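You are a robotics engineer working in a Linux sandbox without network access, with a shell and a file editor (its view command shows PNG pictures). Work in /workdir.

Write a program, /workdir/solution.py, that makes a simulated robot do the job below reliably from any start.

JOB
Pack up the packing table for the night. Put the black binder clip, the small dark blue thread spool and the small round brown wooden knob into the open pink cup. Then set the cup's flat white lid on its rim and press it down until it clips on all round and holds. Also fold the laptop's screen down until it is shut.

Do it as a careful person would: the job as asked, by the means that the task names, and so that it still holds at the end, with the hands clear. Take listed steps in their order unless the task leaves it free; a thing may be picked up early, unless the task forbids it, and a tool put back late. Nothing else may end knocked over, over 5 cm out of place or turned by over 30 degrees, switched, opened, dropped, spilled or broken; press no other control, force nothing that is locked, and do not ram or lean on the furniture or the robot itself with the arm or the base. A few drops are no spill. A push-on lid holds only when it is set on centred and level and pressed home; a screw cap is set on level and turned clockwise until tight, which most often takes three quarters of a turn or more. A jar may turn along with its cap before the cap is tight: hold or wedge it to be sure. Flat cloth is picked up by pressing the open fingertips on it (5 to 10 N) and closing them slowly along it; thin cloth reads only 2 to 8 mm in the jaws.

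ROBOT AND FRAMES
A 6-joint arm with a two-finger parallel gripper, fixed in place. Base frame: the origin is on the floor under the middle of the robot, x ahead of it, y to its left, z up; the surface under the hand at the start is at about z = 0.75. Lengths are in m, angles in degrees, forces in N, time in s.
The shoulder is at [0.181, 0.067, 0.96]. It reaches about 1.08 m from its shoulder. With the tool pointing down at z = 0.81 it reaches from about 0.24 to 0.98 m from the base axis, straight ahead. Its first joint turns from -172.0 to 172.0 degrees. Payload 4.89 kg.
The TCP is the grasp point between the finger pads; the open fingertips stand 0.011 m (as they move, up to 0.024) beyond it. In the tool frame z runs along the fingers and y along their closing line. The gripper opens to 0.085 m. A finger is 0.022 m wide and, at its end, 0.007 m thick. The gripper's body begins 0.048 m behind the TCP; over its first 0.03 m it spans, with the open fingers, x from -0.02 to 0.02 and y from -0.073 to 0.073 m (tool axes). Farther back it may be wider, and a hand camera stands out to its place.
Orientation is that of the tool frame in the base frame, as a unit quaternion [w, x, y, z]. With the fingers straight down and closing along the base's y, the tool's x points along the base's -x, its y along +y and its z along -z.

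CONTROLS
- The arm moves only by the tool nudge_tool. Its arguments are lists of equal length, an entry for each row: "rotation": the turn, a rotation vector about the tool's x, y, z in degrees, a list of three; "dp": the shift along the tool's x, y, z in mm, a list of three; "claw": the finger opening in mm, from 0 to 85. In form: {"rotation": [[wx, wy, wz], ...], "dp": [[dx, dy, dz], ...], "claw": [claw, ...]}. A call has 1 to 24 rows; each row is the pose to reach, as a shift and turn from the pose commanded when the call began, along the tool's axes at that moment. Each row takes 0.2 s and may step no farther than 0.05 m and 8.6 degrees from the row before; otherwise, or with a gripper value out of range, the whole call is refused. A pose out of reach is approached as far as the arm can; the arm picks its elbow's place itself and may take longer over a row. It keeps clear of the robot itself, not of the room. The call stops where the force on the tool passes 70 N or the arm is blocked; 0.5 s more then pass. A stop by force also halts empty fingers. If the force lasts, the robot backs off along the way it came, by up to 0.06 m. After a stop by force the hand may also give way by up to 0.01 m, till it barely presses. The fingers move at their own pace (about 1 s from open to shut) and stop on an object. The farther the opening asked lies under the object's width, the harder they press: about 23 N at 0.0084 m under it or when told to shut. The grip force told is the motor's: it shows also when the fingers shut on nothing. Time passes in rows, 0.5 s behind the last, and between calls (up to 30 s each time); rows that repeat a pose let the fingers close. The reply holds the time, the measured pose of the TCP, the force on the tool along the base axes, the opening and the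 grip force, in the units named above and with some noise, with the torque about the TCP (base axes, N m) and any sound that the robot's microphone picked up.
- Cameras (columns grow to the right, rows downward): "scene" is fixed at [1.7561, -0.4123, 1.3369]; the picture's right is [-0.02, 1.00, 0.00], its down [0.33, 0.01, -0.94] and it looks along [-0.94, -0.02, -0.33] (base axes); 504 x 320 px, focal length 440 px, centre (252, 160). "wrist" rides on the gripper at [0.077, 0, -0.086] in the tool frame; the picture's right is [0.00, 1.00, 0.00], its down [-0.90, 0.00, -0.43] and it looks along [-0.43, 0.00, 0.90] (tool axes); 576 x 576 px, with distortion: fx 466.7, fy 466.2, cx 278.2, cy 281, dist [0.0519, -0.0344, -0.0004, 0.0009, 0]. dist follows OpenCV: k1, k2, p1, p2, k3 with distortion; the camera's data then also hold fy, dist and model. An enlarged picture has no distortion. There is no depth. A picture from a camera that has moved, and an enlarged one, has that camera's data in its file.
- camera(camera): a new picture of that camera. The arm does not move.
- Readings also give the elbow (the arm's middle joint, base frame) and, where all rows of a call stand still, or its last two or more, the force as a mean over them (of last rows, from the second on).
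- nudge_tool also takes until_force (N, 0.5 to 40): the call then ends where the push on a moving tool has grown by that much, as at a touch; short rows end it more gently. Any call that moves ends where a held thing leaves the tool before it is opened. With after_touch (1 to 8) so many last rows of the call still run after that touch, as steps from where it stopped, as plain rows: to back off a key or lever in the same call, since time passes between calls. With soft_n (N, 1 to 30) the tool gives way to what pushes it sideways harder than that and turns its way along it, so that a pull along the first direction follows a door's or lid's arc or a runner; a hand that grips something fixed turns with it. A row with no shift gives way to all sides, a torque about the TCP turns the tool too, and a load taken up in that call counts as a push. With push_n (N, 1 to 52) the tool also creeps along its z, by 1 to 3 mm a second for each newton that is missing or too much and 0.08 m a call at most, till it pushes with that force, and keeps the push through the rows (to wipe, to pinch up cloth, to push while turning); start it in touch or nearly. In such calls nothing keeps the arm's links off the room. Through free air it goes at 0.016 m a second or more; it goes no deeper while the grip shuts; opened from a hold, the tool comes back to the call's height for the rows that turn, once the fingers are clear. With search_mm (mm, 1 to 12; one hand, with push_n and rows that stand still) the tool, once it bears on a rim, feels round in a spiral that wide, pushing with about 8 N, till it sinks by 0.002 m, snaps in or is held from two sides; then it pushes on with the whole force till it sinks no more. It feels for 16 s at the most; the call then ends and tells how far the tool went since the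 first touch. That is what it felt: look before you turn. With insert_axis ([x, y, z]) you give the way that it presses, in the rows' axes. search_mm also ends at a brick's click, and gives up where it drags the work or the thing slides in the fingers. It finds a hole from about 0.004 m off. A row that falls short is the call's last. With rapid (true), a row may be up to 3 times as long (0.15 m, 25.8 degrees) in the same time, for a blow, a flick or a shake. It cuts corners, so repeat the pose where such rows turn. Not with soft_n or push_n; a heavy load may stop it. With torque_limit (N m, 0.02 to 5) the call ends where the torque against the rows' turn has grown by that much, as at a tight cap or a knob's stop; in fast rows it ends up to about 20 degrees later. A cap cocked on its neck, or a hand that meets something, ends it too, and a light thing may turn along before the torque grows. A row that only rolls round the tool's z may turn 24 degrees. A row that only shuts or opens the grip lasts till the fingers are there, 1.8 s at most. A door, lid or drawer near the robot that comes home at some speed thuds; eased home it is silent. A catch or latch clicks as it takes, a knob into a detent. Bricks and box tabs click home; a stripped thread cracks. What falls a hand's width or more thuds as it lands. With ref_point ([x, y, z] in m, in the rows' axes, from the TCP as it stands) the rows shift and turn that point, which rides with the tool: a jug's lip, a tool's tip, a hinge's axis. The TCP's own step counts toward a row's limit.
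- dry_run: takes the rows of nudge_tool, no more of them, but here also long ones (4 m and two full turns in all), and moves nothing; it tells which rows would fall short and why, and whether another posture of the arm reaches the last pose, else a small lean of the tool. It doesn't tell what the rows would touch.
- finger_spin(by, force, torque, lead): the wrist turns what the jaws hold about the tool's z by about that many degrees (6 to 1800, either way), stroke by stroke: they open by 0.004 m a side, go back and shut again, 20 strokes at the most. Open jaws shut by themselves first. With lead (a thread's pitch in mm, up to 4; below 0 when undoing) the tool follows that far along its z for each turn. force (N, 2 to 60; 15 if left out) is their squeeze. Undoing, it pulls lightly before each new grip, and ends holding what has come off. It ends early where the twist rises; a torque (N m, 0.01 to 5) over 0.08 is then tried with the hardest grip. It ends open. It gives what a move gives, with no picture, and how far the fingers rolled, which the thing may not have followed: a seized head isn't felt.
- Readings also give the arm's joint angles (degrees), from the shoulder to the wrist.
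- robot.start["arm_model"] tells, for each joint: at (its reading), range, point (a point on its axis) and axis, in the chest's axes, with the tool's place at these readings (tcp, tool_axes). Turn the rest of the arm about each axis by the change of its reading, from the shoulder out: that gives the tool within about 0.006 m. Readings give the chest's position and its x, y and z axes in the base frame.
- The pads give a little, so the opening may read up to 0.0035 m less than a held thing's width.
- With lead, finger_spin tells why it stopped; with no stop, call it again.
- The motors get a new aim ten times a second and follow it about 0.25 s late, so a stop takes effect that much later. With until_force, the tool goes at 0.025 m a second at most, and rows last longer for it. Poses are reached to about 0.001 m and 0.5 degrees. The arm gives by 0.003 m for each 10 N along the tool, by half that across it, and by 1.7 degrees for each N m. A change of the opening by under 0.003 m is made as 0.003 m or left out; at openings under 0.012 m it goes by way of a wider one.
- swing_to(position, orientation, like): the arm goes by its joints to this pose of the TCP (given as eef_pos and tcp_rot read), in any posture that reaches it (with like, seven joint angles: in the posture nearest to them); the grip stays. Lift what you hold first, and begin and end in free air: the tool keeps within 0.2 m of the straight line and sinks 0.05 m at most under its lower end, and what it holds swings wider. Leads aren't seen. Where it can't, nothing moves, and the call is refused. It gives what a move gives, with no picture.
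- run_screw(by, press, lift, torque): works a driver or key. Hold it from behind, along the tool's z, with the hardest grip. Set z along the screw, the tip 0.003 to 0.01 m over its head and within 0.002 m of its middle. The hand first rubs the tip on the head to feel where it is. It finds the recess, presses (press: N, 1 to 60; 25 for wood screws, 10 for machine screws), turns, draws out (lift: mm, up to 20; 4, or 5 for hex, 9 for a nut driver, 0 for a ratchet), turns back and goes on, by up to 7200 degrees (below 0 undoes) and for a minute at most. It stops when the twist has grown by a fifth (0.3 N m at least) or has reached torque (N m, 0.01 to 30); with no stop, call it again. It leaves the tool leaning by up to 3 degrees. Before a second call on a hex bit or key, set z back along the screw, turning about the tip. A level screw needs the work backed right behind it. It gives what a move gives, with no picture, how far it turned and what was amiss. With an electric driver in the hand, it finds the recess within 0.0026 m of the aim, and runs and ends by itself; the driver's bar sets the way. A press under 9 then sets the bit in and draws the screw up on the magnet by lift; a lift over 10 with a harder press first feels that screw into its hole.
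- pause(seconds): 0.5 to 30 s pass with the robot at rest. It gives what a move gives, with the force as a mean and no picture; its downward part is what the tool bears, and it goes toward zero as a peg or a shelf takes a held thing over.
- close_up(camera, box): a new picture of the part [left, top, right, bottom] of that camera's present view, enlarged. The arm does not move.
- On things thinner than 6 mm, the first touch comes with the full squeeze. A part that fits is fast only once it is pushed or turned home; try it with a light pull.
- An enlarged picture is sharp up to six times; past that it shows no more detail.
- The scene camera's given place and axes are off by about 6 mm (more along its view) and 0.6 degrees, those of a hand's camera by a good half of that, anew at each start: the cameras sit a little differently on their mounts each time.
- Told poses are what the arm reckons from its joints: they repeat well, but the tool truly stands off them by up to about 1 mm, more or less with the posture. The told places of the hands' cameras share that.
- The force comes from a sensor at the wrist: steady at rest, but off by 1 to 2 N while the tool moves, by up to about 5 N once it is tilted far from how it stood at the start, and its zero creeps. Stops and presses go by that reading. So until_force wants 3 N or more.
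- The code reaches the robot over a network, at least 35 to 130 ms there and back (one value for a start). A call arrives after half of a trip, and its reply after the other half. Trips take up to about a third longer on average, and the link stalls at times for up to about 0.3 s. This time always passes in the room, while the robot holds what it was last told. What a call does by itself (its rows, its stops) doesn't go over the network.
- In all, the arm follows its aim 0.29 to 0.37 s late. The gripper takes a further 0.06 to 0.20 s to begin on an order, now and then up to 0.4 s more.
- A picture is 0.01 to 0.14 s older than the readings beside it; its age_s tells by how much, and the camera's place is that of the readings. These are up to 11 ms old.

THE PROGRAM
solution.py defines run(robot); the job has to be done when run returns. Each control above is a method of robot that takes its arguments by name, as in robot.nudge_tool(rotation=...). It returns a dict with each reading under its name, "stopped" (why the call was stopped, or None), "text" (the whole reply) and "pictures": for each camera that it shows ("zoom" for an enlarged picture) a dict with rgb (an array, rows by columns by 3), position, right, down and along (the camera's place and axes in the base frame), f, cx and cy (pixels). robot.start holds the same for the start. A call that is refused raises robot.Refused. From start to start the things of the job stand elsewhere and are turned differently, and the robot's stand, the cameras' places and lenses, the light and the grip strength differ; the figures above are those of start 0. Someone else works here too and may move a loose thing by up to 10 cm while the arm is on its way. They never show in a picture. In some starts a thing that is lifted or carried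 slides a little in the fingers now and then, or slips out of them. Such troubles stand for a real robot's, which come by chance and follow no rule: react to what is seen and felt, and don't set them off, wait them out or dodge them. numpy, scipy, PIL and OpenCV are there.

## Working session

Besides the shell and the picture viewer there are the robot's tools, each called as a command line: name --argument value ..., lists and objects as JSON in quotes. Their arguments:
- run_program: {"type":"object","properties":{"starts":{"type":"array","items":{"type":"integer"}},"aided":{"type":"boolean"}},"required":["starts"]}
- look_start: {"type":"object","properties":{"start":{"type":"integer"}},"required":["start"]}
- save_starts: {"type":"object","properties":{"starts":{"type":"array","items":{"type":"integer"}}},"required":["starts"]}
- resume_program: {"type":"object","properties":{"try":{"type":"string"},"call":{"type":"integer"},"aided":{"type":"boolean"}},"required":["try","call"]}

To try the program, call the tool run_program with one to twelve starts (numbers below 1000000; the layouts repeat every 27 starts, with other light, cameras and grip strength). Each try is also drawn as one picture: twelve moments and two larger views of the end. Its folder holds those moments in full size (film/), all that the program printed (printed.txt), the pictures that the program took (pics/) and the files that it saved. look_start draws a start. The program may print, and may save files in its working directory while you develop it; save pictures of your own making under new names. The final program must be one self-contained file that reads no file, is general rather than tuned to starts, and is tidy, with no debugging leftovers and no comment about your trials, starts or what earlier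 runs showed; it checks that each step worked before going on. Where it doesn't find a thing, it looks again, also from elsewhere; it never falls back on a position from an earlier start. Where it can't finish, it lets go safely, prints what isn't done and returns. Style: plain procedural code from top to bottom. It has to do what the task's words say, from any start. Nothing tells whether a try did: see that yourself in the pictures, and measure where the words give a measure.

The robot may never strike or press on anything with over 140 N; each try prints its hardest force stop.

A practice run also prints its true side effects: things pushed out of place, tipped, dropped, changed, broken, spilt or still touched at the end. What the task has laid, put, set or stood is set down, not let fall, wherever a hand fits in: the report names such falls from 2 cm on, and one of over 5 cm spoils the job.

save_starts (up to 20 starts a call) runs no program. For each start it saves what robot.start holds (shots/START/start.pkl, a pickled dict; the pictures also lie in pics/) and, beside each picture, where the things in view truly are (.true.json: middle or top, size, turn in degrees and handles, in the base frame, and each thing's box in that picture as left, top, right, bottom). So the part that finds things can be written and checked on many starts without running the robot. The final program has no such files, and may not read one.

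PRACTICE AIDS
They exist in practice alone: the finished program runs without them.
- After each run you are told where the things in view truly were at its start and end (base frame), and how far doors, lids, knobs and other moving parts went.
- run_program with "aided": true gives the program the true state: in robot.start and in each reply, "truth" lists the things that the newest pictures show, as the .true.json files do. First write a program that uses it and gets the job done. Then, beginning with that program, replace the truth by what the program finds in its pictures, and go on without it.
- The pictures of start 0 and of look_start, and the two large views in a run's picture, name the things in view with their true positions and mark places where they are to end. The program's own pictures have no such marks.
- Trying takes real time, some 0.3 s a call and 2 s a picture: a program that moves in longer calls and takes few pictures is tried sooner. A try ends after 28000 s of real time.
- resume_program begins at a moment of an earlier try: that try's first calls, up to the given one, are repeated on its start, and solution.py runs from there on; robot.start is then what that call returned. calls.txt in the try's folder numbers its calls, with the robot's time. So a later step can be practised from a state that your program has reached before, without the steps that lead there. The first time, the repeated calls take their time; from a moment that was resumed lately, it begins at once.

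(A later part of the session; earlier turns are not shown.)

```bash
cd /workdir && ls -la src dev && cat src/a_head.py src/b_cam.py
```

```text
dev:
total 192
drwxr-xr-x 2 agent agent 4096 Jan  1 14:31 .
drwxr-xr-x 8 agent agent 4096 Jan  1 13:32 ..
-rw-r--r-- 1 agent agent  212 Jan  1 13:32 build.sh
-rw-r--r-- 1 agent agent  520 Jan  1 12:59 data.py
-rw-r--r-- 1 agent agent 2581 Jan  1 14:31 dbg.py
-rw-r--r-- 1 agent agent  691 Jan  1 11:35 e1.py
-rw-r--r-- 1 agent agent 1472 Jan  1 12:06 e10.py
-rw-r--r-- 1 agent agent 1256 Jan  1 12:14 e11.py
-rw-r--r-- 1 agent agent 1456 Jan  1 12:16 e12.py
-rw-r--r-- 1 agent agent 1344 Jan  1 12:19 e13.py
-rw-r--r-- 1 agent agent 1037 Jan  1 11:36 e2.py
-rw-r--r-- 1 agent agent 1094 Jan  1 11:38 e3.py
-rw-r--r-- 1 agent agent 1498 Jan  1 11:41 e4.py
-rw-r--r-- 1 agent agent 1965 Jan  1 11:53 e5.py
-rw-r--r-- 1 agent agent  891 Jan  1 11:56 e6.py
-rw-r--r-- 1 agent agent  677 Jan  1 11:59 e7.py
-rw-r--r-- 1 agent agent 1907 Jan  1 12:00 e8.py
-rw-r--r-- 1 agent agent 1976 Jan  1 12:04 e9.py
-rw-r--r-- 1 agent agent 4796 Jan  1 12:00 lib.py
-rw-r--r-- 1 agent agent  612 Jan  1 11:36 mont.py
-rw-r--r-- 1 agent agent 1082 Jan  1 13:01 mounts.pkl
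-rw-r--r-- 1 agent agent 1274 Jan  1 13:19 mounts8.pkl
-rw-r--r-- 1 agent agent 1747 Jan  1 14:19 off.py
-rw-r--r-- 1 agent agent  943 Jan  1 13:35 t1.py
-rw-r--r-- 1 agent agent  743 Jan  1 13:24 t10.py
-rw-r--r-- 1 agent agent 1126 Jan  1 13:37 t11.py
-rw-r--r-- 1 agent agent  577 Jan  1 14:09 t12.py
-rw-r--r-- 1 agent agent  612 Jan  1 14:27 t13.py
-rw-r--r-- 1 agent agent 1652 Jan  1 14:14 t14.py
-rw-r--r-- 1 agent agent  706 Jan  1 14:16 t15.py
-rw-r--r-- 1 agent agent  406 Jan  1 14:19 t16.py
-rw-r--r-- 1 agent agent 1283 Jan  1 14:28 t17.py
-rw-r--r-- 1 agent agent 1405 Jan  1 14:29 t18.py
-rw-r--r-- 1 agent agent  402 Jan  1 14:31 t19.py
-rw-r--r-- 1 agent agent  467 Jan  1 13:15 t2.py
-rw-r--r-- 1 agent agent  373 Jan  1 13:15 t3.py
-rw-r--r-- 1 agent agent  823 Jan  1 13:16 t4.py
-rw-r--r-- 1 agent agent  845 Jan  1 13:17 t5.py
-rw-r--r-- 1 agent agent 1866 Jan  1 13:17 t6.py
-rw-r--r-- 1 agent agent  669 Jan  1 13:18 t7.py
-rw-r--r-- 1 agent agent  753 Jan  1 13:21 t8.py
-rw-r--r-- 1 agent agent  422 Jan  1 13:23 t9.py
-rw-r--r-- 1 agent agent 3939 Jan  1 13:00 v1.py
-rw-r--r-- 1 agent agent  784 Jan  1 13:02 v2.py
-rw-r--r-- 1 agent agent  861 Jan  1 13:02 v3.py
-rw-r--r-- 1 agent agent 1625 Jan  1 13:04 v4.py
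-rw-r--r-- 1 agent agent 1866 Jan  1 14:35 x_lap.py

src:
total 72
drwxr-xr-x 2 agent agent  4096 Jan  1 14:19 .
drwxr-xr-x 8 agent agent  4096 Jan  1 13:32 ..
-rw-r--r-- 1 agent agent  2951 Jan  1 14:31 a_head.py
-rw-r--r-- 1 agent agent  6148 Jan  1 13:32 b_cam.py
-rw-r--r-- 1 agent agent 15751 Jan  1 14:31 c_find.py
-rw-r--r-- 1 agent agent 11971 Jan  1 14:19 d_move.py
-rw-r--r-- 1 agent agent  6325 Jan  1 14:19 e_items.py
-rw-r--r-- 1 agent agent  7810 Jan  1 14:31 f_lid.py
-rw-r--r-- 1 agent agent  2088 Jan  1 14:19 g_laptop.py
-rw-r--r-- 1 agent agent   474 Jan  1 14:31 z_run.py
"""Pack the table: clip, spool and knob into the cup, lid on, laptop shut."""
from itertools import product

import cv2
import numpy as np
from scipy.optimize import differential_evolution, least_squares
from scipy.spatial.transform import Rotation

# Sizes of the things, in metres.
TABLE_Z = 0.75
CUP_R, FOOT_R, RIM_Z = 0.045, 0.031, 0.819
LID_R, LID_H, LID_FACET = 0.049, 0.0094, 22.5
LAPTOP_W, LAPTOP_D, DECK_Z, HINGE_Z = 0.32, 0.22, 0.764, 0.767
RADIUS = {'clip': 0.018, 'spool': 0.0135, 'knob': 0.014, 'cup': CUP_R, 'lid': LID_R}
HEIGHT = {'clip': 0.017, 'spool': 0.030, 'knob': 0.024, 'cup': RIM_Z - TABLE_Z, 'lid': LID_H}
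CLIP_PROFILE = ((-0.010, 0.0), (-0.008, 0.016), (0.005, 0.0125), (0.010, 0.002))
UP = np.array([0.0, 0.0, 1.0])

# Where the arm's first two joints meet.
SHOULDER = np.array([0.06, 0.0, 0.96])

# Poses to look over the table from: x, y, z, yaw, lean.
STATIONS = ((0.42, 0.0, 1.2, 0, -12), (0.36, -0.33, 1.2, 0, -8), (0.62, -0.42, 1.2, 0, -20),
            (0.38, -0.66, 1.2, -15, -8), (0.38, -0.66, 1.2, -80, 0),
            (0.40, -0.64, 1.06, -130, -10), (0.40, -0.64, 1.06, -60, -10), (0.40, -0.64, 1.06, 20, -10))
MORE_STATIONS = ((0.45, 0.15, 1.12, -90, 0), (0.45, -0.15, 1.12, 70, 0), (0.36, -0.1, 1.08, -20, 0),
                 (0.36, -0.42, 1.02, 0, 15), (0.34, -0.8, 1.1, -45, 0), (0.52, -0.7, 1.12, -70, 0))
MAP_LOW, MAP_HIGH, MAP_CELL = (0.1, -1.2), (1.0, 0.45), 0.005

# The least score of a sighting that is believed.
SURE = {'clip': 0.76, 'spool': 0.5, 'knob': 0.68, 'cup': 0.55, 'lid': 0.55}

# For the small things: the jaws' opening, the distance to look from, the fingertips' height
# over the table, and the offset in the cup towards the clip's handles.
OPENING, HOVER = 0.058, 0.11
GRIP_HEIGHT = {'clip': 0.006, 'spool': 0.014, 'knob': 0.010}
CUP_SIDE = {'clip': -0.008, 'spool': 0.011, 'knob': -0.011}

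# How far the held lid's middle lies ahead of the TCP, and the hand's slant on the screen's edge.
LID_AHEAD, PINCH_SLANT = 0.0355, 25

# The robot, its latest readings and what is known of the table.
S = {}


def heading(yaw):
    return np.array([np.cos(np.radians(yaw)), np.sin(np.radians(yaw)), 0.0])


def bearing(vector):
    return np.degrees(np.arctan2(vector[1], vector[0]))


def at_height(point, z):
    return np.array([point[0], point[1], z])


def apart(a, b):
    return np.hypot(a[0] - b[0], a[1] - b[1])


def circle(count):
    angles = 2 * np.pi * np.arange(count) / count
    return np.column_stack([np.cos(angles), np.sin(angles), np.zeros(count)])


def tip_length(width):
    """How far the fingertips stand beyond the TCP at this opening."""
    return np.sqrt(0.0575 ** 2 - (0.037 - (0.0853 - width) / 2) ** 2) - 0.033


def tool_axes(yaw, lean=0.0, roll=0.0):
    """Fingers down and leaning towards the heading yaw; the camera is on the opposite side."""
    return Rotation.from_euler('ZYX', [yaw, -lean, roll], degrees=True).as_matrix() @ np.diag([-1.0, 1.0, -1.0])


# ---------------------------------------------------------------- pictures

def tones(rgb):
    """Log brightness, red over green and green over blue, against the table's white."""
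    logs = np.log(cv2.GaussianBlur(rgb.astype(np.float32), (0, 0), 0.8) + 6)
    bright = logs.mean(axis=2)
    sound = rgb.max(axis=2) < 245
    white = np.median(logs[sound & (bright >= np.percentile(bright[sound], 65))], axis=0)
    cast = S.setdefault('cast', white - white.mean())
    logs = logs - cast - white.mean()
    return logs.mean(axis=2), logs[..., 0] - logs[..., 1], logs[..., 1] - logs[..., 2]


def mounted(view, mount):
    """The view with the camera's corrections applied: turn and shift on its mount, tilt to the table."""
    axes = view['told_axes']
    tilt = Rotation.from_rotvec([mount[6], mount[7], 0]).as_matrix()
    return dict(view, axes=tilt @ axes @ Rotation.from_rotvec(mount[:3]).as_matrix(),
                eye=view['told_eye'] + axes @ mount[3:6])


def make_view(picture, tcp, tool, width):
    axes = np.column_stack([picture['right'], picture['down'], picture['along']])
    view = {'told_axes': Rotation.from_matrix(axes).as_matrix(),
            'told_eye': tcp + tool @ S['camera_place'],
            'lens': np.array([[picture['f'], 0, picture['cx']],
                              [0, picture['fy'], picture['cy']], [0, 0, 1]]),
            'dist': np.array(picture['dist'], float)}
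    view['bright'], view['red'], view['yellow'] = tones(picture['rgb'])
    view = mounted(view, S['mount'])
    view['open'] = np.ones(view['bright'].shape, np.uint8)
    half, tip = width / 2, tip_length(width) + 0.005
    for side in (-1, 1):
        finger = [(sign * x, side * y, z) for sign in (-1, 1) for x, y, z in (
            (0.014, half - 0.003, tip), (0.014, half + 0.018, tip), (0.02, 0.078, -0.03),
            (0.014, half - 0.003, -0.025), (0.02, 0.0, -0.06), (0.02, 0.078, -0.06))]
        outline = cv2.convexHull(project(view, tcp + finger @ tool.T).astype(np.int32))
        cv2.fillConvexPoly(view['open'], outline, 0)
    return view


def project(view, points):
    local = (np.asarray(points, float) - view['eye']) @ view['axes']
    x, y = np.moveaxis(np.clip(local[..., :2] / np.maximum(local[..., 2:], 1e-3), -1.2, 1.2), -1, 0)
    k1, k2, p1, p2, k3 = view['dist']
    r2 = x * x + y * y
    gain = 1 + r2 * (k1 + r2 * (k2 + r2 * k3))
    bent = np.stack([x * gain + 2 * p1 * x * y + p2 * (r2 + 2 * x * x),
                     y * gain + 2 * p2 * x * y + p1 * (r2 + 2 * y * y)], axis=-1)
    return bent * np.diag(view['lens'])[:2] + view['lens'][:2, 2]


def on_plane(view, pixels, z):
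    flat = cv2.undistortPoints(np.asarray(pixels, float).reshape(-1, 1, 2), view['lens'], view['dist'])
    rays = np.column_stack([flat[:, 0], np.ones(len(flat))]) @ view['axes'].T
    return view['eye'] + rays * (z - view['eye'][2]) / np.minimum(rays[:, 2:], -0.05)


def sample(image, pixels):
    """The image's values at an array of pixels; 0 outside it."""
    grid = np.asarray(pixels, np.float32).reshape(len(pixels), -1, 2)
    return cv2.remap(image, grid, None, cv2.INTER_LINEAR).reshape(np.shape(pixels)[:-1])


def plan_grid(low, high, cell, z):
    x, y = np.meshgrid(np.arange(low[0], high[0], cell), np.arange(low[1], high[1], cell), indexing='ij')
    return np.dstack([x, y, np.full_like(x, z)])


def table_like(view):
    return (view['bright'] > -1.15) & (np.abs(view['red']) < 0.12) & (np.abs(view['yellow']) < 0.16)


def grain_matches(views):
    """Pixels at which pairs of views show the same spot of the table's grain."""
    middle = np.median([on_plane(view, view['lens'][:2, 2], TABLE_Z)[0] for view in views], axis=0)
    grid = plan_grid(middle - 0.3, middle + 0.3, 0.001, TABLE_Z)
    grains, masks, pairs = [], [], []
    for view in views:
        pixels = project(view, grid)
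        plan = sample(view['bright'], pixels)
        grains.append(cv2.GaussianBlur(plan, (0, 0), 0.8) - cv2.GaussianBlur(plan, (0, 0), 4))
        mask = cv2.erode(sample(view['open'] & table_like(view), pixels), np.ones((25, 25), np.uint8))
        masks.append(np.pad(mask[27:-27, 27:-27], 27))
    for i in range(len(views)):
        for j in range(i):
            corners = cv2.goodFeaturesToTrack(grains[i], 80, 0.002, 12, mask=masks[i] & masks[j], blockSize=9)
            first, second = [], []
            for col, row in [] if corners is None else corners[:, 0].astype(int):
                fit = cv2.matchTemplate(grains[j][row - 26:row + 27, col - 26:col + 27],
                                        grains[i][row - 12:row + 13, col - 12:col + 13], cv2.TM_CCOEFF_NORMED)
                a, b = np.unravel_index(fit.argmax(), fit.shape)
                if fit[a, b] < 0.85 or min(a, b) < 1 or max(a, b) > 27:
                    continue
                peak = fit[a - 1:a + 2, b - 1:b + 2]
                slope = np.array([peak[2, 1] - peak[0, 1], peak[1, 2] - peak[1, 0]]) / 2
                cross = (peak[2, 2] + peak[0, 0] - peak[2, 0] - peak[0, 2]) / 4
                curve = np.array([[peak[:, 1] @ [1, -2, 1], cross], [cross, peak[1] @ [1, -2, 1]]])
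                if np.linalg.eigvalsh(curve).max() < -0.006:
                    shift = np.array([a, b]) - 14 - np.linalg.solve(curve, slope)
                    first.append(grid[row, col])
                    second.append(grid[row, col] + 0.001 * at_height(shift, 0))
            if first:
                pairs.append((i, j, project(views[i], first), project(views[j], second)))
    return pairs


def calibrate(views):
    """Find how the camera truly sits: the grain has to lie alike in all views."""
    pairs = grain_matches(views)

    def misfit(mount):
        seen = [mounted(view, mount) for view in views]
        gaps = [1000 * (on_plane(seen[i], a, TABLE_Z) - on_plane(seen[j], b, TABLE_Z))[:, :2].ravel()
                for i, j, a, b in pairs]
        return np.concatenate(gaps + [mount[:6] / 0.02, mount[6:] / 0.002])

    for scale in (2.0, 0.4):
        S['mount'] = least_squares(misfit, S['mount'], loss='cauchy', f_scale=scale, x_scale=0.003).x
    return np.sum(np.abs(misfit(S['mount'])) < 0.5) > 200
```

```bash
cd /workdir && cat src/c_find.py
```

```text
# ------------------------------------------------------- finding the things

def colour_mask(view, name):
    bright, red, yellow = view['bright'], view['red'], view['yellow']
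    if name == 'cup':
        mask = (red > 0.5) & (yellow < -0.1)
    elif name == 'knob':
        mask = (red > 0.15) & (red < 0.38) & (yellow > 0.08) & (yellow < 1.3 * red) & (bright > -1.5)
    elif name == 'spool':
        mask = (yellow < -0.2) & (red < 0.05) & (bright < -0.4)
    else:
        small = cv2.resize(np.clip(128 + 60 * bright, 0, 255).astype(np.uint8), None, fx=0.25, fy=0.25)
        around = (cv2.resize(cv2.medianBlur(small, 45), bright.shape[::-1]) - 128.0) / 60
        mask = (bright < np.minimum(around, 0.1) - 0.42) & (np.abs(red) < 0.1) & (np.abs(yellow) < 0.17)
        pixels = np.dstack(np.meshgrid(*map(np.arange, small.shape[::-1]))) * 4
        table = on_plane(view, pixels, TABLE_Z)[:, 0].reshape(small.shape) > S['front_edge'] + 0.004
        mask &= cv2.resize(table.astype(np.uint8), bright.shape[::-1]) > 0
    return mask & (view['open'] > 0)


def blobs(view, name):
    """Patches of the thing's colour and size, as points at the height of its top."""
    top = TABLE_Z + (0.011 if name == 'clip' else HEIGHT[name])
    per_mm = 0.001 * view['lens'][0, 0] / (view['eye'][2] - top)
    brush = cv2.getStructuringElement(cv2.MORPH_ELLIPSE, (2 * int(2 * per_mm + 0.5) + 1,) * 2)
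    mask = colour_mask(view, name).astype(np.uint8)
    masks = [mask]
    if name == 'clip':
        # Glare on the clip's top leaves only a dark border.
        masks.append(cv2.morphologyEx(mask, cv2.MORPH_CLOSE, brush, iterations=4))
    found = []
    for outline in [outline for mask in masks for outline in cv2.findContours(
            cv2.morphologyEx(mask, cv2.MORPH_OPEN, brush), cv2.RETR_EXTERNAL, cv2.CHAIN_APPROX_NONE)[0]]:
        points = on_plane(view, outline, top)
        short, long = np.sort(cv2.minAreaRect(points[:, :2].astype(np.float32))[1]) / (2 * RADIUS[name])
        new = all(apart(points.mean(axis=0), other.mean(axis=0)) > 0.004 for other in found)
        if new and short > (0.3 if name in ('clip', 'cup') else 0.55) and 0.6 < long < 2.1:
            found.append(points)
    return found


def far_side_centre(view, points, radius):
    """The middle of a round top, from the side that faces away from the camera."""
    middle = points.mean(axis=0)
    away = heading(bearing(middle - view['eye']))
    return middle + away * (np.max((points - middle) @ away) - radius)


def table_share(view, centre):
    """How much of a ring round this place shows evenly lit table."""
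    pixels = project(view, at_height(centre, TABLE_Z) + 0.036 * circle(36))
    pixels = pixels[sample(view['open'], pixels) > 0]
    if len(pixels) < 18:
        return 0.0
    bright = sample(view['bright'], pixels)
    table = (sample(table_like(view).astype(np.uint8), pixels) > 0) | (bright > 0)
    return np.mean(table & (bright > np.percentile(bright, 75) - 0.65))


def edge_fit(views, shape, guess, sway, reaches, channel='bright', sign=1):
    """Fit a model's outline to the edges in the views.

    shape(view, values) gives points of the outline and, for each, a point just outside it.
    The channel falls outward (sign 1), rises (-1) or does either (0).
    Returns the values and the share of the outline that fits.
    """
    values, share = np.array(guess, float), 0.0
    for reach in reaches:
        steps = np.arange(-reach - 1, reach + 1.1, 0.5)
        marks, total = [], 0
        for view in views:
            points, outside = shape(view, values)
            pixels = project(view, points)
            normals = project(view, outside) - pixels
            along = np.roll(pixels, -1, axis=0) - np.roll(pixels, 1, axis=0)
            across = np.column_stack([along[:, 1], -along[:, 0]])
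            normals = across * np.sign(np.sum(across * normals, axis=1, keepdims=True))
            normals /= np.linalg.norm(normals, axis=1, keepdims=True) + 1e-9
            lines = pixels[:, None] + steps[None, :, None] * normals[:, None]
            profile = sample(view[channel], lines)
            fall = profile[:, :-4] - profile[:, 4:]
            fall = sign * fall if sign else np.abs(fall)
            best = np.clip(fall.argmax(axis=1), 1, fall.shape[1] - 2)
            before, peak, after = (fall[np.arange(len(best)), best + k] for k in (-1, 0, 1))
            offset = steps[best + 2] + 0.25 * np.clip((after - before) / (2 * peak - before - after + 1e-9), -2, 2)
            seen = sample(view['open'], lines).min(axis=1) > 0
            good = seen & (peak > 0.025) & (peak >= np.maximum(before, after))
            marks.append((view, good, (pixels + offset[:, None] * normals)[good], normals[good]))
            total += seen.sum()

        def misfit(trial):
            gaps = [np.sum((project(view, shape(view, trial)[0][good]) - edges) * normals, axis=1)
                    for view, good, edges, normals in marks]
            return np.concatenate(gaps + [(trial - guess) / sway])

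        values = least_squares(misfit, values, loss='cauchy', f_scale=max(0.5, reach / 6), x_scale=sway).x
        share = np.sum(np.abs(misfit(values)[:-len(values)]) < 1.0) / max(total, 60)
    return values, share


def rim_shape(view, centre):
    """The cup's rim: its outer edge against the table, its inner edge where the wall shows."""
    ring = circle(120)
    wall_shows = (ring - 0.12 * UP) @ (view['eye'] - centre) > CUP_R
    points = centre + ring * np.where(wall_shows, CUP_R - 0.00145, CUP_R - 0.0003)[:, None]
    return points, points + 0.002 * ring


def disc_shape(view, centre):
    points = centre + (LID_R - 0.0009) * circle(120)
    return points, points + 0.002 * circle(120)


def ring_search(view, channel, radius, grid, cell, most):
    """For each place on a plan grid, how well a disc that is high in the channel fits there."""
    pixels = project(view, grid)
    plan = np.where(sample(view['open'], pixels) > 0, sample(view[channel], pixels), np.nan)
    margin = int(radius / cell) + 5
    padded = np.pad(plan, margin, constant_values=np.nan)
    score = np.zeros(plan.shape)
    for way in circle(48)[:, :2]:
        inner, outer = (np.round(margin + way * (radius + d) / cell).astype(int) for d in (-0.0035, 0.003))
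        fall = (padded[inner[0]:, inner[1]:][:plan.shape[0], :plan.shape[1]]
                - padded[outer[0]:, outer[1]:][:plan.shape[0], :plan.shape[1]])
        score += np.nan_to_num(np.clip(fall / most, -1, 1)) / 48
    return score


def cup_in(view):
    for points in sorted(blobs(view, 'cup'), key=len, reverse=True):
        middle = points.mean(axis=0)
        grid = plan_grid(middle - 0.09, middle + 0.09, 0.002, RIM_Z)
        guess = grid.reshape(-1, 3)[ring_search(view, 'red', CUP_R, grid, 0.002, 0.4).argmax()]
        centre, share = edge_fit([view], rim_shape, guess, np.array([0.02, 0.02, 1e-5]), (6, 3, 2), 'red')
        if share > 0.55:
            return [(share, centre)]
    return []


def white_disc(view, centre):
    inside = project(view, np.vstack([centre + r * circle(16) for r in (0.015, 0.035)]))
    inside = sample(view['bright'], inside)[sample(view['open'], inside) > 0]
    return len(inside) > 12 and np.median(inside) > -0.3 and inside.std() < 0.12


def lid_in(view):
    z = TABLE_Z + LID_H - 0.0017
    middle = on_plane(view, view['lens'][:2, 2], z)[0]
    size = min(0.9 * (view['eye'][2] - z) + 0.03, 0.45)
    grid = plan_grid(middle - size, middle + size, 0.002, z)
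    score = ring_search(view, 'bright', LID_R, grid, 0.002, 0.15)
    if score.max() < 0.55:
        return []
    guess = grid.reshape(-1, 3)[score.argmax()]
    centre, share = edge_fit([view], disc_shape, guess, np.array([0.02, 0.02, 1e-5]), (5, 2))
    return [(score.max(), centre)] if share > 0.45 and white_disc(view, centre) else []


def lid_axes(lid):
    """A lid's pose is the middle of its lower edge and its tilt about x and y."""
    return Rotation.from_rotvec([lid[3], lid[4], 0]).as_matrix()


def lid_shape(view, lid):
    """The lid's outline: its lower edge where its wall faces the camera, its upper edge elsewhere."""
    axes = lid_axes(lid)
    ring = circle(120) @ axes.T
    wall_shows = ring @ (view['eye'] - lid[:3]) > LID_R
    points = lid[:3] + (LID_R - 0.00125) * ring + np.outer(~wall_shows, (LID_H - 0.0005) * axes[:, 2])
    return points, points + 0.002 * ring


def lid_on_rim(view):
    """The pose of the lid if it lies on the cup, else None."""
    cup = at_height(S['at']['cup'], RIM_Z)
    grid = plan_grid(cup - 0.06, cup + 0.06, 0.002, RIM_Z + 0.002)
    score = ring_search(view, 'bright', LID_R, grid, 0.002, 0.15)
    guess = np.append(at_height(grid.reshape(-1, 3)[score.argmax()], RIM_Z - 0.002), [0, 0])
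    lid, share = edge_fit([view], lid_shape, guess, np.array([0.02, 0.02, 0.02, 0.3, 0.3]), (14, 7, 3, 2))
    return lid if share > 0.55 and lid[2] > RIM_Z - 0.015 and white_disc(view, lid[:3] + 0.008 * UP) else None


def cup_below(view):
    """Whether the cup's near wall shows where it should."""
    cup = S['at']['cup']
    ways = np.array([heading(bearing(view['eye'] - cup) + turn) for turn in range(-60, 61, 10)])
    wall = np.vstack([cup + (FOOT_R + 0.15 * z) * ways + z * UP for z in (0.008, 0.02, 0.03)])
    on, off = (np.mean(sample(view['red'], project(view, points)) > 0.25)
               for points in (wall, cup + (FOOT_R + 0.009) * ways))
    return on > 0.6 and off < 0.2


def clip_fit(view, middle):
    """Score, middle of the body and heading of the handles for a clip near this place."""
    body = np.array([(x, y, z) for y in (-0.016, 0.016) for x, z in CLIP_PROFILE])
    wire = np.array([(x, y, 0.003) for x in np.linspace(0.017, 0.036, 8) for y in (-0.006, 0.006)])
    shifts = plan_grid((-0.007, -0.007), (0.0071, 0.0071), 0.001, 0).reshape(-1, 3)
    base = at_height(middle, TABLE_Z)
    moves = (project(view, base + shifts) - project(view, base))[:, None]
    per_mm = 0.001 * view['lens'][0, 0] / np.linalg.norm(view['eye'] - base)
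    best = (-1.0, base, 0.0)
    for yaw in range(0, 360, 4):
        turn = Rotation.from_euler('z', yaw, degrees=True)
        corners = cv2.convexHull(project(view, base + turn.apply(body)).astype(np.float32))[:, 0]
        sides = np.roll(corners, -1, axis=0) - corners
        lengths = np.linalg.norm(sides, axis=1)
        ends = np.cumsum(lengths)
        stops = np.linspace(0, ends[-1], 48, endpoint=False)
        side = np.searchsorted(ends, stops, side='right')
        along = sides[side] / lengths[side, None]
        outline = corners[side] + along * (stops - ends[side] + lengths[side])[:, None] + moves
        out = 1.6 * per_mm * np.column_stack([along[:, 1], -along[:, 0]])
        contrast = sample(view['bright'], outline + out) - sample(view['bright'], outline - out)
        left, on, right = (sample(view['bright'], project(view, base + turn.apply(wire + (0, d, 0))) + moves)
                           for d in (-0.0018, 0, 0.0018))
        ridge = np.maximum(np.minimum(on - left, on - right), np.minimum(left - on, right - on))
        score = np.clip(contrast / 0.5, -1, 1).mean(axis=1) + 0.4 * np.clip(ridge / 0.12, 0, 1).mean(axis=1)
        if score.max() > best[0]:
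            best = (score.max(), base + shifts[score.argmax()], yaw)
    return best


def spot(view, name):
    """The places where this view shows the named thing, best first, as (score, place[, heading])."""
    if name == 'cup':
        return cup_in(view)
    if name == 'lid':
        return lid_in(view)
    found = []
    for points in blobs(view, name):
        middle = points.mean(axis=0)
        if table_share(view, middle) < 0.45 or middle[0] < S['front_edge'] + 0.006:
            continue
        inside = project(view, np.vstack([middle + r * circle(12) for r in (0.004, 0.008, 0.012)]))
        red, yellow = sample(view['red'], inside), sample(view['yellow'], inside)
        if name == 'clip' and np.mean(yellow < -0.17) < 0.1:
            score, place, yaw = clip_fit(view, middle)
            black = np.percentile(sample(view['bright'], inside), 30) < -1.4
            tumbled = name in S['fallen'] and black and gaps(place[None], RADIUS)[0] > 0.005
            found.append((score + 0.4 * tumbled, place, yaw))
        elif name == 'spool' or name == 'knob' and np.median(red) > max(0.17, np.median(yellow) - 0.035):
            short, long = np.sort(cv2.minAreaRect(points[:, :2].astype(np.float32))[1])
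            found.append((1 - abs(short / (2 * RADIUS[name]) - 1) - 0.15 * (long / short - 1),
                          far_side_centre(view, points, RADIUS[name] - (0.003 if name == 'knob' else 0.001))))
    return sorted(found, key=lambda sighting: -sighting[0])


def shows_in_cup(view, name):
    """Whether the named thing is seen inside the cup's rim."""
    rim = project(view, at_height(S['at']['cup'], RIM_Z) + (CUP_R - 0.004) * circle(32))
    inside = cv2.fillConvexPoly(np.zeros_like(view['open']), rim.astype(np.int32), 1)
    red, yellow = view['red'], view['yellow']
    mask = {'clip': (np.abs(red) < 0.2) & (np.abs(yellow) < 0.17),
            'spool': (red < 0.1) & (yellow < -0.2),
            'knob': (red > 0.12) & (red < 0.5) & (yellow > 0.05)}[name]
    patch = cv2.morphologyEx(inside & view['open'] & mask, cv2.MORPH_OPEN, np.ones((7, 7), np.uint8))
    return patch.sum() > 0.015 * inside.sum()


def screen_way(yaw, angle):
    """From the hinge towards the top edge of the screen."""
    return heading(yaw) * np.cos(np.radians(angle)) + UP * np.sin(np.radians(angle))


def laptop_panels(laptop):
    """The corners of the keyboard and of the display; a laptop is (hinge x, hinge y, yaw, angle)."""
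    side, face = heading(laptop[2] + 90), screen_way(laptop[2], laptop[3] - 90)
    return [root + np.array([a * way + b * side for a, b in ((near, -half), (far, -half), (far, half), (near, half))])
            for root, way, near, far, half in (
                (at_height(laptop, DECK_Z), heading(laptop[2]), 0.019, 0.1275, 0.144),
                (at_height(laptop, HINGE_Z) + 0.003 * face, screen_way(*laptop[2:]), 0.016, 0.2068, 0.1495))]


def laptop_shape(view, laptop):
    points, outside = [], []
    for corners in laptop_panels(laptop):
        for start, end in zip(corners, np.roll(corners, -1, axis=0)):
            points.append(np.linspace(start, end, 26)[1:-1])
            outside.append(points[-1] + 0.02 * ((start + end) / 2 - corners.mean(axis=0)))
    return np.vstack(points), np.vstack(outside)


def laptop_in(view):
    """The open laptop that this view shows from above its keys, or None."""
    bright = cv2.GaussianBlur(view['bright'], (0, 0), 2.5)
    grey = (np.abs(view['red']) < 0.15) & (np.abs(view['yellow']) < 0.25)
    worths = [(np.where(grey & shade, 1, -1) * view['open'])[::4, ::4]
              for shade in ((bright < -0.58) & (bright > -1.6), bright < -1.4)]
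    middle = on_plane(view, view['lens'][:2, 2], DECK_Z)[0]

    def mismatch(laptop):
        total = 0
        for worth, pixels in zip(worths, project(view, laptop_panels(laptop))):
            mask = cv2.fillConvexPoly(np.zeros(worth.shape, np.uint8), np.int32(pixels * 4), 1, shift=4)
            total -= worth[mask > 0].sum()
        return total

    bounds = [(middle[0] - 0.25, middle[0] + 0.25), (middle[1] - 0.25, middle[1] + 0.25), (-90, 90), (85, 140)]
    for seed in range(3):
        rough = differential_evolution(mismatch, bounds, strategy='rand1bin', popsize=12, tol=0.002,
                                       maxiter=150, seed=seed, polish=False).x
        laptop, share = edge_fit([view], laptop_shape, rough, np.array([0.02, 0.02, 5, 10]), (6, 3, 2), sign=-1)
        if share > 0.5:
            return laptop
    return None
```

```bash
cd /workdir && cat src/d_move.py
```

```text
# ------------------------------------------------------------------ moving

def note(reply):
    w, x, y, z = reply['tcp_rot']
    S.update(tcp=np.array(reply['eef_pos'], float), tool=Rotation.from_quat([x, y, z, w]).as_matrix(),
             width=reply['width'], force=np.array(reply['force'], float), text=reply.get('text', ''))
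    return reply.get('stopped')


def between(start, start_tool, goal, goal_tool, step, turn):
    """Poses along a straight line; the wrist turns the way that keeps it within its range."""
    angles = Rotation.from_matrix([tool @ np.diag([-1.0, 1.0, -1.0]) for tool in (start_tool, goal_tool)])
    first, last = angles.as_euler('ZYX', degrees=True) * [1, -1, 1]
    first[0], last[0] = (first[0] + 225) % 360 - 225, (last[0] + 225) % 360 - 225
    count = int(np.ceil(max(np.linalg.norm(goal - start) / step, np.abs(last - first).sum() / turn, 1)))
    return [(start + (goal - start) * k / count, tool_axes(*(first + (last - first) * k / count)))
            for k in range(1, count + 1)]


def send(poses, **options):
    """Go through the poses. Returns why the arm stopped early, or None."""
    for first in range(0, len(poses), 24):
        tcp, tool, rows = S['tcp'], S['tool'], poses[first:first + 24]
        stopped = note(S['robot'].nudge_tool(
            rotation=[Rotation.from_matrix(tool.T @ axes).as_rotvec(degrees=True).tolist() for _, axes in rows],
            dp=[(1000 * tool.T @ (point - tcp)).tolist() for point, _ in rows],
            claw=[S['claw']] * len(rows), **options))
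        if stopped:
            return stopped
    return None


def move(goal, tool=None, step=0.04, **options):
    """Go in a straight line, by this step a row."""
    tool = S['tool'] if tool is None else tool
    return send(between(S['tcp'], S['tool'], np.asarray(goal, float), tool, step, 200 * max(step, 0.015)), **options)


def settle(goal, tool):
    """Go the last bit to a pose, as exactly as the arm can."""
    for _ in range(3):
        if move(goal, tool, 0.01) or np.linalg.norm(S['tcp'] - goal) < 0.0003:
            break


def jaws(opening):
    S['claw'] = 1000.0 * opening
    send([(S['tcp'], S['tool'])])


def wrist_joints(tcps, tool):
    """For each place of the TCP: the three joints behind the hand, and whether the arm reaches there."""
    outer = tcps - 0.242 * tool[:, 2]
    x, y = (outer - SHOULDER)[:, :2].T
    turn = np.arctan2(y, x) - np.arcsin(0.134 / np.maximum(np.hypot(x, y), 0.2))
    side = np.column_stack([-np.sin(turn), np.cos(turn), np.zeros(len(turn))])
    forward = np.cross(tool[:, 2], side)
    middle = outer - 0.1 * forward / np.linalg.norm(forward, axis=1, keepdims=True)
    inner = middle - 0.134 * side
    reached = (np.hypot(x, y) > 0.2) & (np.linalg.norm(inner - SHOULDER, axis=1) < 0.805)
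    return np.stack([outer, middle, inner], axis=1), reached


def hand_shape(width):
    """Balls (x, y, z, radius) in the tool's frame that outline the hand."""
    tip, half = tip_length(width), width / 2
    edge = [(half, tip), (half + 0.007, tip), (half + 0.0135, tip - 0.006), (half + 0.0135, tip - 0.036),
            (half + 0.031, tip - 0.043), (0.07, -0.075), (0.07, -0.095)]
    outline = np.vstack([np.linspace(a, b, 3)[:-1] for a, b in zip(edge, edge[1:])])
    balls = [(x, side * y, z, 0) for x in (-0.011, 0.011) for side in (-1, 1) for y, z in outline]
    balls += [(0, y, -0.068, 0.02) for y in (-0.04, 0, 0.04)]
    balls += [(0, 0, z, 0.043) for z in (-0.11, -0.14, -0.17, -0.2)]
    balls += [(x, 0, -0.102, 0.026) for x in (-0.035, 0.05, 0.08)]
    return np.array(balls)


def gaps(points, ignore=()):
    """How far each point is from the laptop, the known things and the other things on the table."""
    cells = np.clip((points[:, :2] - MAP_LOW) / MAP_CELL, 0, np.array(S['room'].shape) - 1).astype(int)
    room = S['room'][cells[:, 0], cells[:, 1]]
    gap = np.maximum(room, points[:, 2] - TABLE_Z - np.clip(0.085 - 2 * room, 0.085, 0.25))
    for name, place in S['at'].items():
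        if name not in ignore:
            beside = np.linalg.norm(points[:, :2] - place[:2], axis=1) - RADIUS[name]
            gap = np.minimum(gap, np.maximum(beside, points[:, 2] - TABLE_Z - HEIGHT[name]))
    if S['laptop'] is not None:
        yaw = S['laptop'][2]
        for angle in (0, S['laptop'][3]):
            axes = np.column_stack([heading(yaw + 90), screen_way(yaw, angle), screen_way(yaw, angle + 90)])
            local = (points - at_height(S['laptop'], HINGE_Z)) @ axes - [0, LAPTOP_D / 2, 0]
            gap = np.minimum(gap, np.max(np.abs(local) - [LAPTOP_W / 2, LAPTOP_D / 2, 0.005], axis=1))
    return gap


def trouble(tcps, tool, shape, margin, ignore=()):
    """For each place of the TCP: by how much the hand lacks its margin of room. Out of reach counts as 1."""
    tcps = np.asarray(tcps)
    joints, reached = wrist_joints(tcps, tool)
    points = np.concatenate([tcps[:, None] + shape[:, :3] @ tool.T, joints], axis=1)
    gap = gaps(points.reshape(-1, 3), ignore).reshape(len(tcps), -1) - np.append(shape[:, 3], [0.065] * 3)
    gap = gap.min(axis=1)
    return np.maximum(margin - gap, 0) + 4 * np.maximum(0.004 - gap, 0) + ~reached


def carrying_risk(places):
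    """A load goes low and away from the table's edge, but above the rim wherever the cup may stand by now."""
    near_cup = np.linalg.norm((places - S['at']['cup'])[:, :2], axis=1) < 0.15 if 'cup' in S['at'] else False
    return (25 * (places[:, 2] - TABLE_Z) + 40 * np.maximum(S['front_edge'] + 0.09 - places[:, 0], 0)
            + 200 * near_cup * np.maximum(RIM_Z + 0.05 - places[:, 2], 0))


def route(goal, tool, load):
    """Poses along the straight line, bent in x and z in the cheapest way that leaves the hand room."""
    start = S['tcp']
    shape = np.vstack([hand_shape(max(S['width'], S['claw'] / 1000)), *load])
    line = between(start, S['tool'], goal, tool, 0.02 if len(load) else 0.033, 8)
    line = [(start, S['tool'])] * 10 + line + [(goal, tool)] * 10
    bends = 0.02 * np.array([(x, 0, z) for x in range(-12, 5) for z in range(-6, 13)])
    changes = bends[:, None] - bends
    straight = np.linalg.norm(bends, axis=1).argmin()
    total, sources = np.where(np.arange(len(bends)) == straight, 0, np.inf), []
    for (before, _), (point, axes) in zip(line, line[1:]):
        places = point + bends
        rate = 1 + 1000 * trouble(places, axes, shape, 0.025) + (carrying_risk(places) if len(load) else 0)
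        rate[places[:, 2] < min(start[2], goal[2]) - 0.001] = np.inf
        costs = total + rate[:, None] * (np.linalg.norm(changes + point - before, axis=2) + 0.005)
        costs[np.abs(changes).max(axis=2) > 0.03] = np.inf
        sources.append(costs.argmin(axis=1))
        total = costs.min(axis=1)
    picks = [straight]
    for source in sources[::-1]:
        picks.insert(0, source[picks[0]])
    points = np.array([point for point, _ in line]) + bends[picks]
    points[1:-1] = (points[:-2] + 2 * points[1:-1] + points[2:]) / 4
    return [(points[k], line[k][1]) for k in range(1, len(line))
            if np.linalg.norm(points[k] - points[k - 1]) > 1e-6 or line[k][1] is not line[k - 1][1]]


def travel(goal, tool, load=()):
    """Go round or over what stands in the way, with a load that is given as balls."""
    return send(route(goal, tool, load))


# ----------------------------------------------------------------- looking

def look():
    """A picture from the hand's camera, once the arm stands still."""
    send([(S['tcp'], S['tool'])])
    return make_view(S['robot'].camera(camera='wrist')['pictures']['wrist'], S['tcp'], S['tool'], S['width'])


def look_from(x, y, z, yaw, lean):
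    S['claw'] = 85.0
    travel(np.array([x, y, z]), tool_axes(yaw, lean))
    return look()


def remember(name, sighting):
    S['at'][name] = at_height(sighting[1], TABLE_Z)
    if name == 'clip':
        S['clip_yaw'] = sighting[2]


def believe(name, sightings):
    """Note the place that the sightings agree on best. Returns whether there is one."""
    sure = [sighting for sighting in sightings if sighting[0] > SURE[name]]
    if sure:
        remember(name, max(sure, key=lambda one: 4 * one[0] + sum(
            other[0] for other in sure if apart(one[1], other[1]) < 0.012)))
    return bool(sure)


def follow(view, name):
    """Whether the view shows the thing near its last place; if so, its new place is noted."""
    for sighting in spot(view, name):
        shift = apart(sighting[1], S['at'][name])
        if sighting[0] > SURE[name] - (0.2 if shift < 0.012 else 0) and shift < 0.16:
            remember(name, sighting)
            return True
    return False


def front_edge(views):
    """The x at which the table begins."""
    grid = plan_grid(MAP_LOW, MAP_HIGH, MAP_CELL, TABLE_Z)
    light = np.any([sample(view['open'] & (view['bright'] > -0.45), project(view, grid)) for view in views], axis=0)
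    return grid[np.argmax(light.mean(axis=1) > 0.5), 0, 0]


def map_table(views):
    """For each spot of the table: how far it is from anything that is no part of the job."""
    grid = plan_grid(MAP_LOW, MAP_HIGH, MAP_CELL, TABLE_Z)
    clear = grid[..., 0] < S['front_edge'] + 0.015
    for view in views:
        cup = cv2.dilate(colour_mask(view, 'cup').astype(np.uint8), np.ones((9, 9), np.uint8))
        clear |= sample(view['open'] & (table_like(view) | (view['bright'] > 0) | cup), project(view, grid)) > 0
    for name, place in S['at'].items():
        clear |= np.linalg.norm(grid - place, axis=2) < RADIUS[name] + 0.018
    if S['laptop'] is not None:
        local = grid - at_height(S['laptop'], TABLE_Z)
        clear |= ((np.abs(local @ heading(S['laptop'][2]) - 0.04) < LAPTOP_D - 0.02)
                  & (np.abs(local @ heading(S['laptop'][2] + 90)) < LAPTOP_W / 2 + 0.025))
    clear = cv2.medianBlur(clear.astype(np.uint8), 5)
    outside, inside = (cv2.distanceTransform(mask, cv2.DIST_L2, 5) for mask in (clear, 1 - clear))
    S['room'] = MAP_CELL * (outside - inside - 0.5)


def survey():
    """Look over the whole table, calibrate the camera and find the things."""
    views = [look_from(*station) for station in STATIONS]
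    if not calibrate(views[3:]):
        print('The camera could not be calibrated on the table.')
    views = [mounted(view, S['mount']) for view in views]
    S['front_edge'] = front_edge(views)
    for name in RADIUS:
        believe(name, [sighting for view in views for sighting in spot(view, name)])
    S['laptop'] = laptop_in(views[2])
    map_table(views)


def search(name, last=None):
    """Look for a thing that is not where it was: first above its last place, then all over the table."""
    stations = list(MORE_STATIONS + STATIONS[:5])
    last = S['at'].pop(name, last)
    if last is not None:
        yaw = bearing(last - SHOULDER)
        stations.sort(key=lambda station: apart(station, last))
        stations = [(*(last - 0.06 * heading(yaw))[:2], 1.06, yaw + turn, 0) for turn in (0, -50)] + stations
    sightings = []
    for station in stations:
        sightings += spot(look_from(*station), name)
        if any(sighting[0] > SURE[name] + 0.1 for sighting in sightings):
            break
    return believe(name, sightings)


def close_look(name, plan):
    """Bring the hand to the pose that plan() gives and see the thing from there, following it if it has moved.

    Returns the view, or None if the thing is not to be found.
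    """
    for _ in range(6):
        if name not in S['at'] and not search(name):
            return None
        before = S['at'][name]
        S['claw'] = 85.0
        travel(*plan())
        view = look()
        shifted = 0.0
        for other in list(S['at']):
            old = S['at'][other]
            if follow(view, other):
                shifted = max(shifted, apart(old, S['at'][other]))
        if S['at'][name] is before:
            if not search(name):
                return None
        elif shifted < 0.012:
            return view
    return None
```

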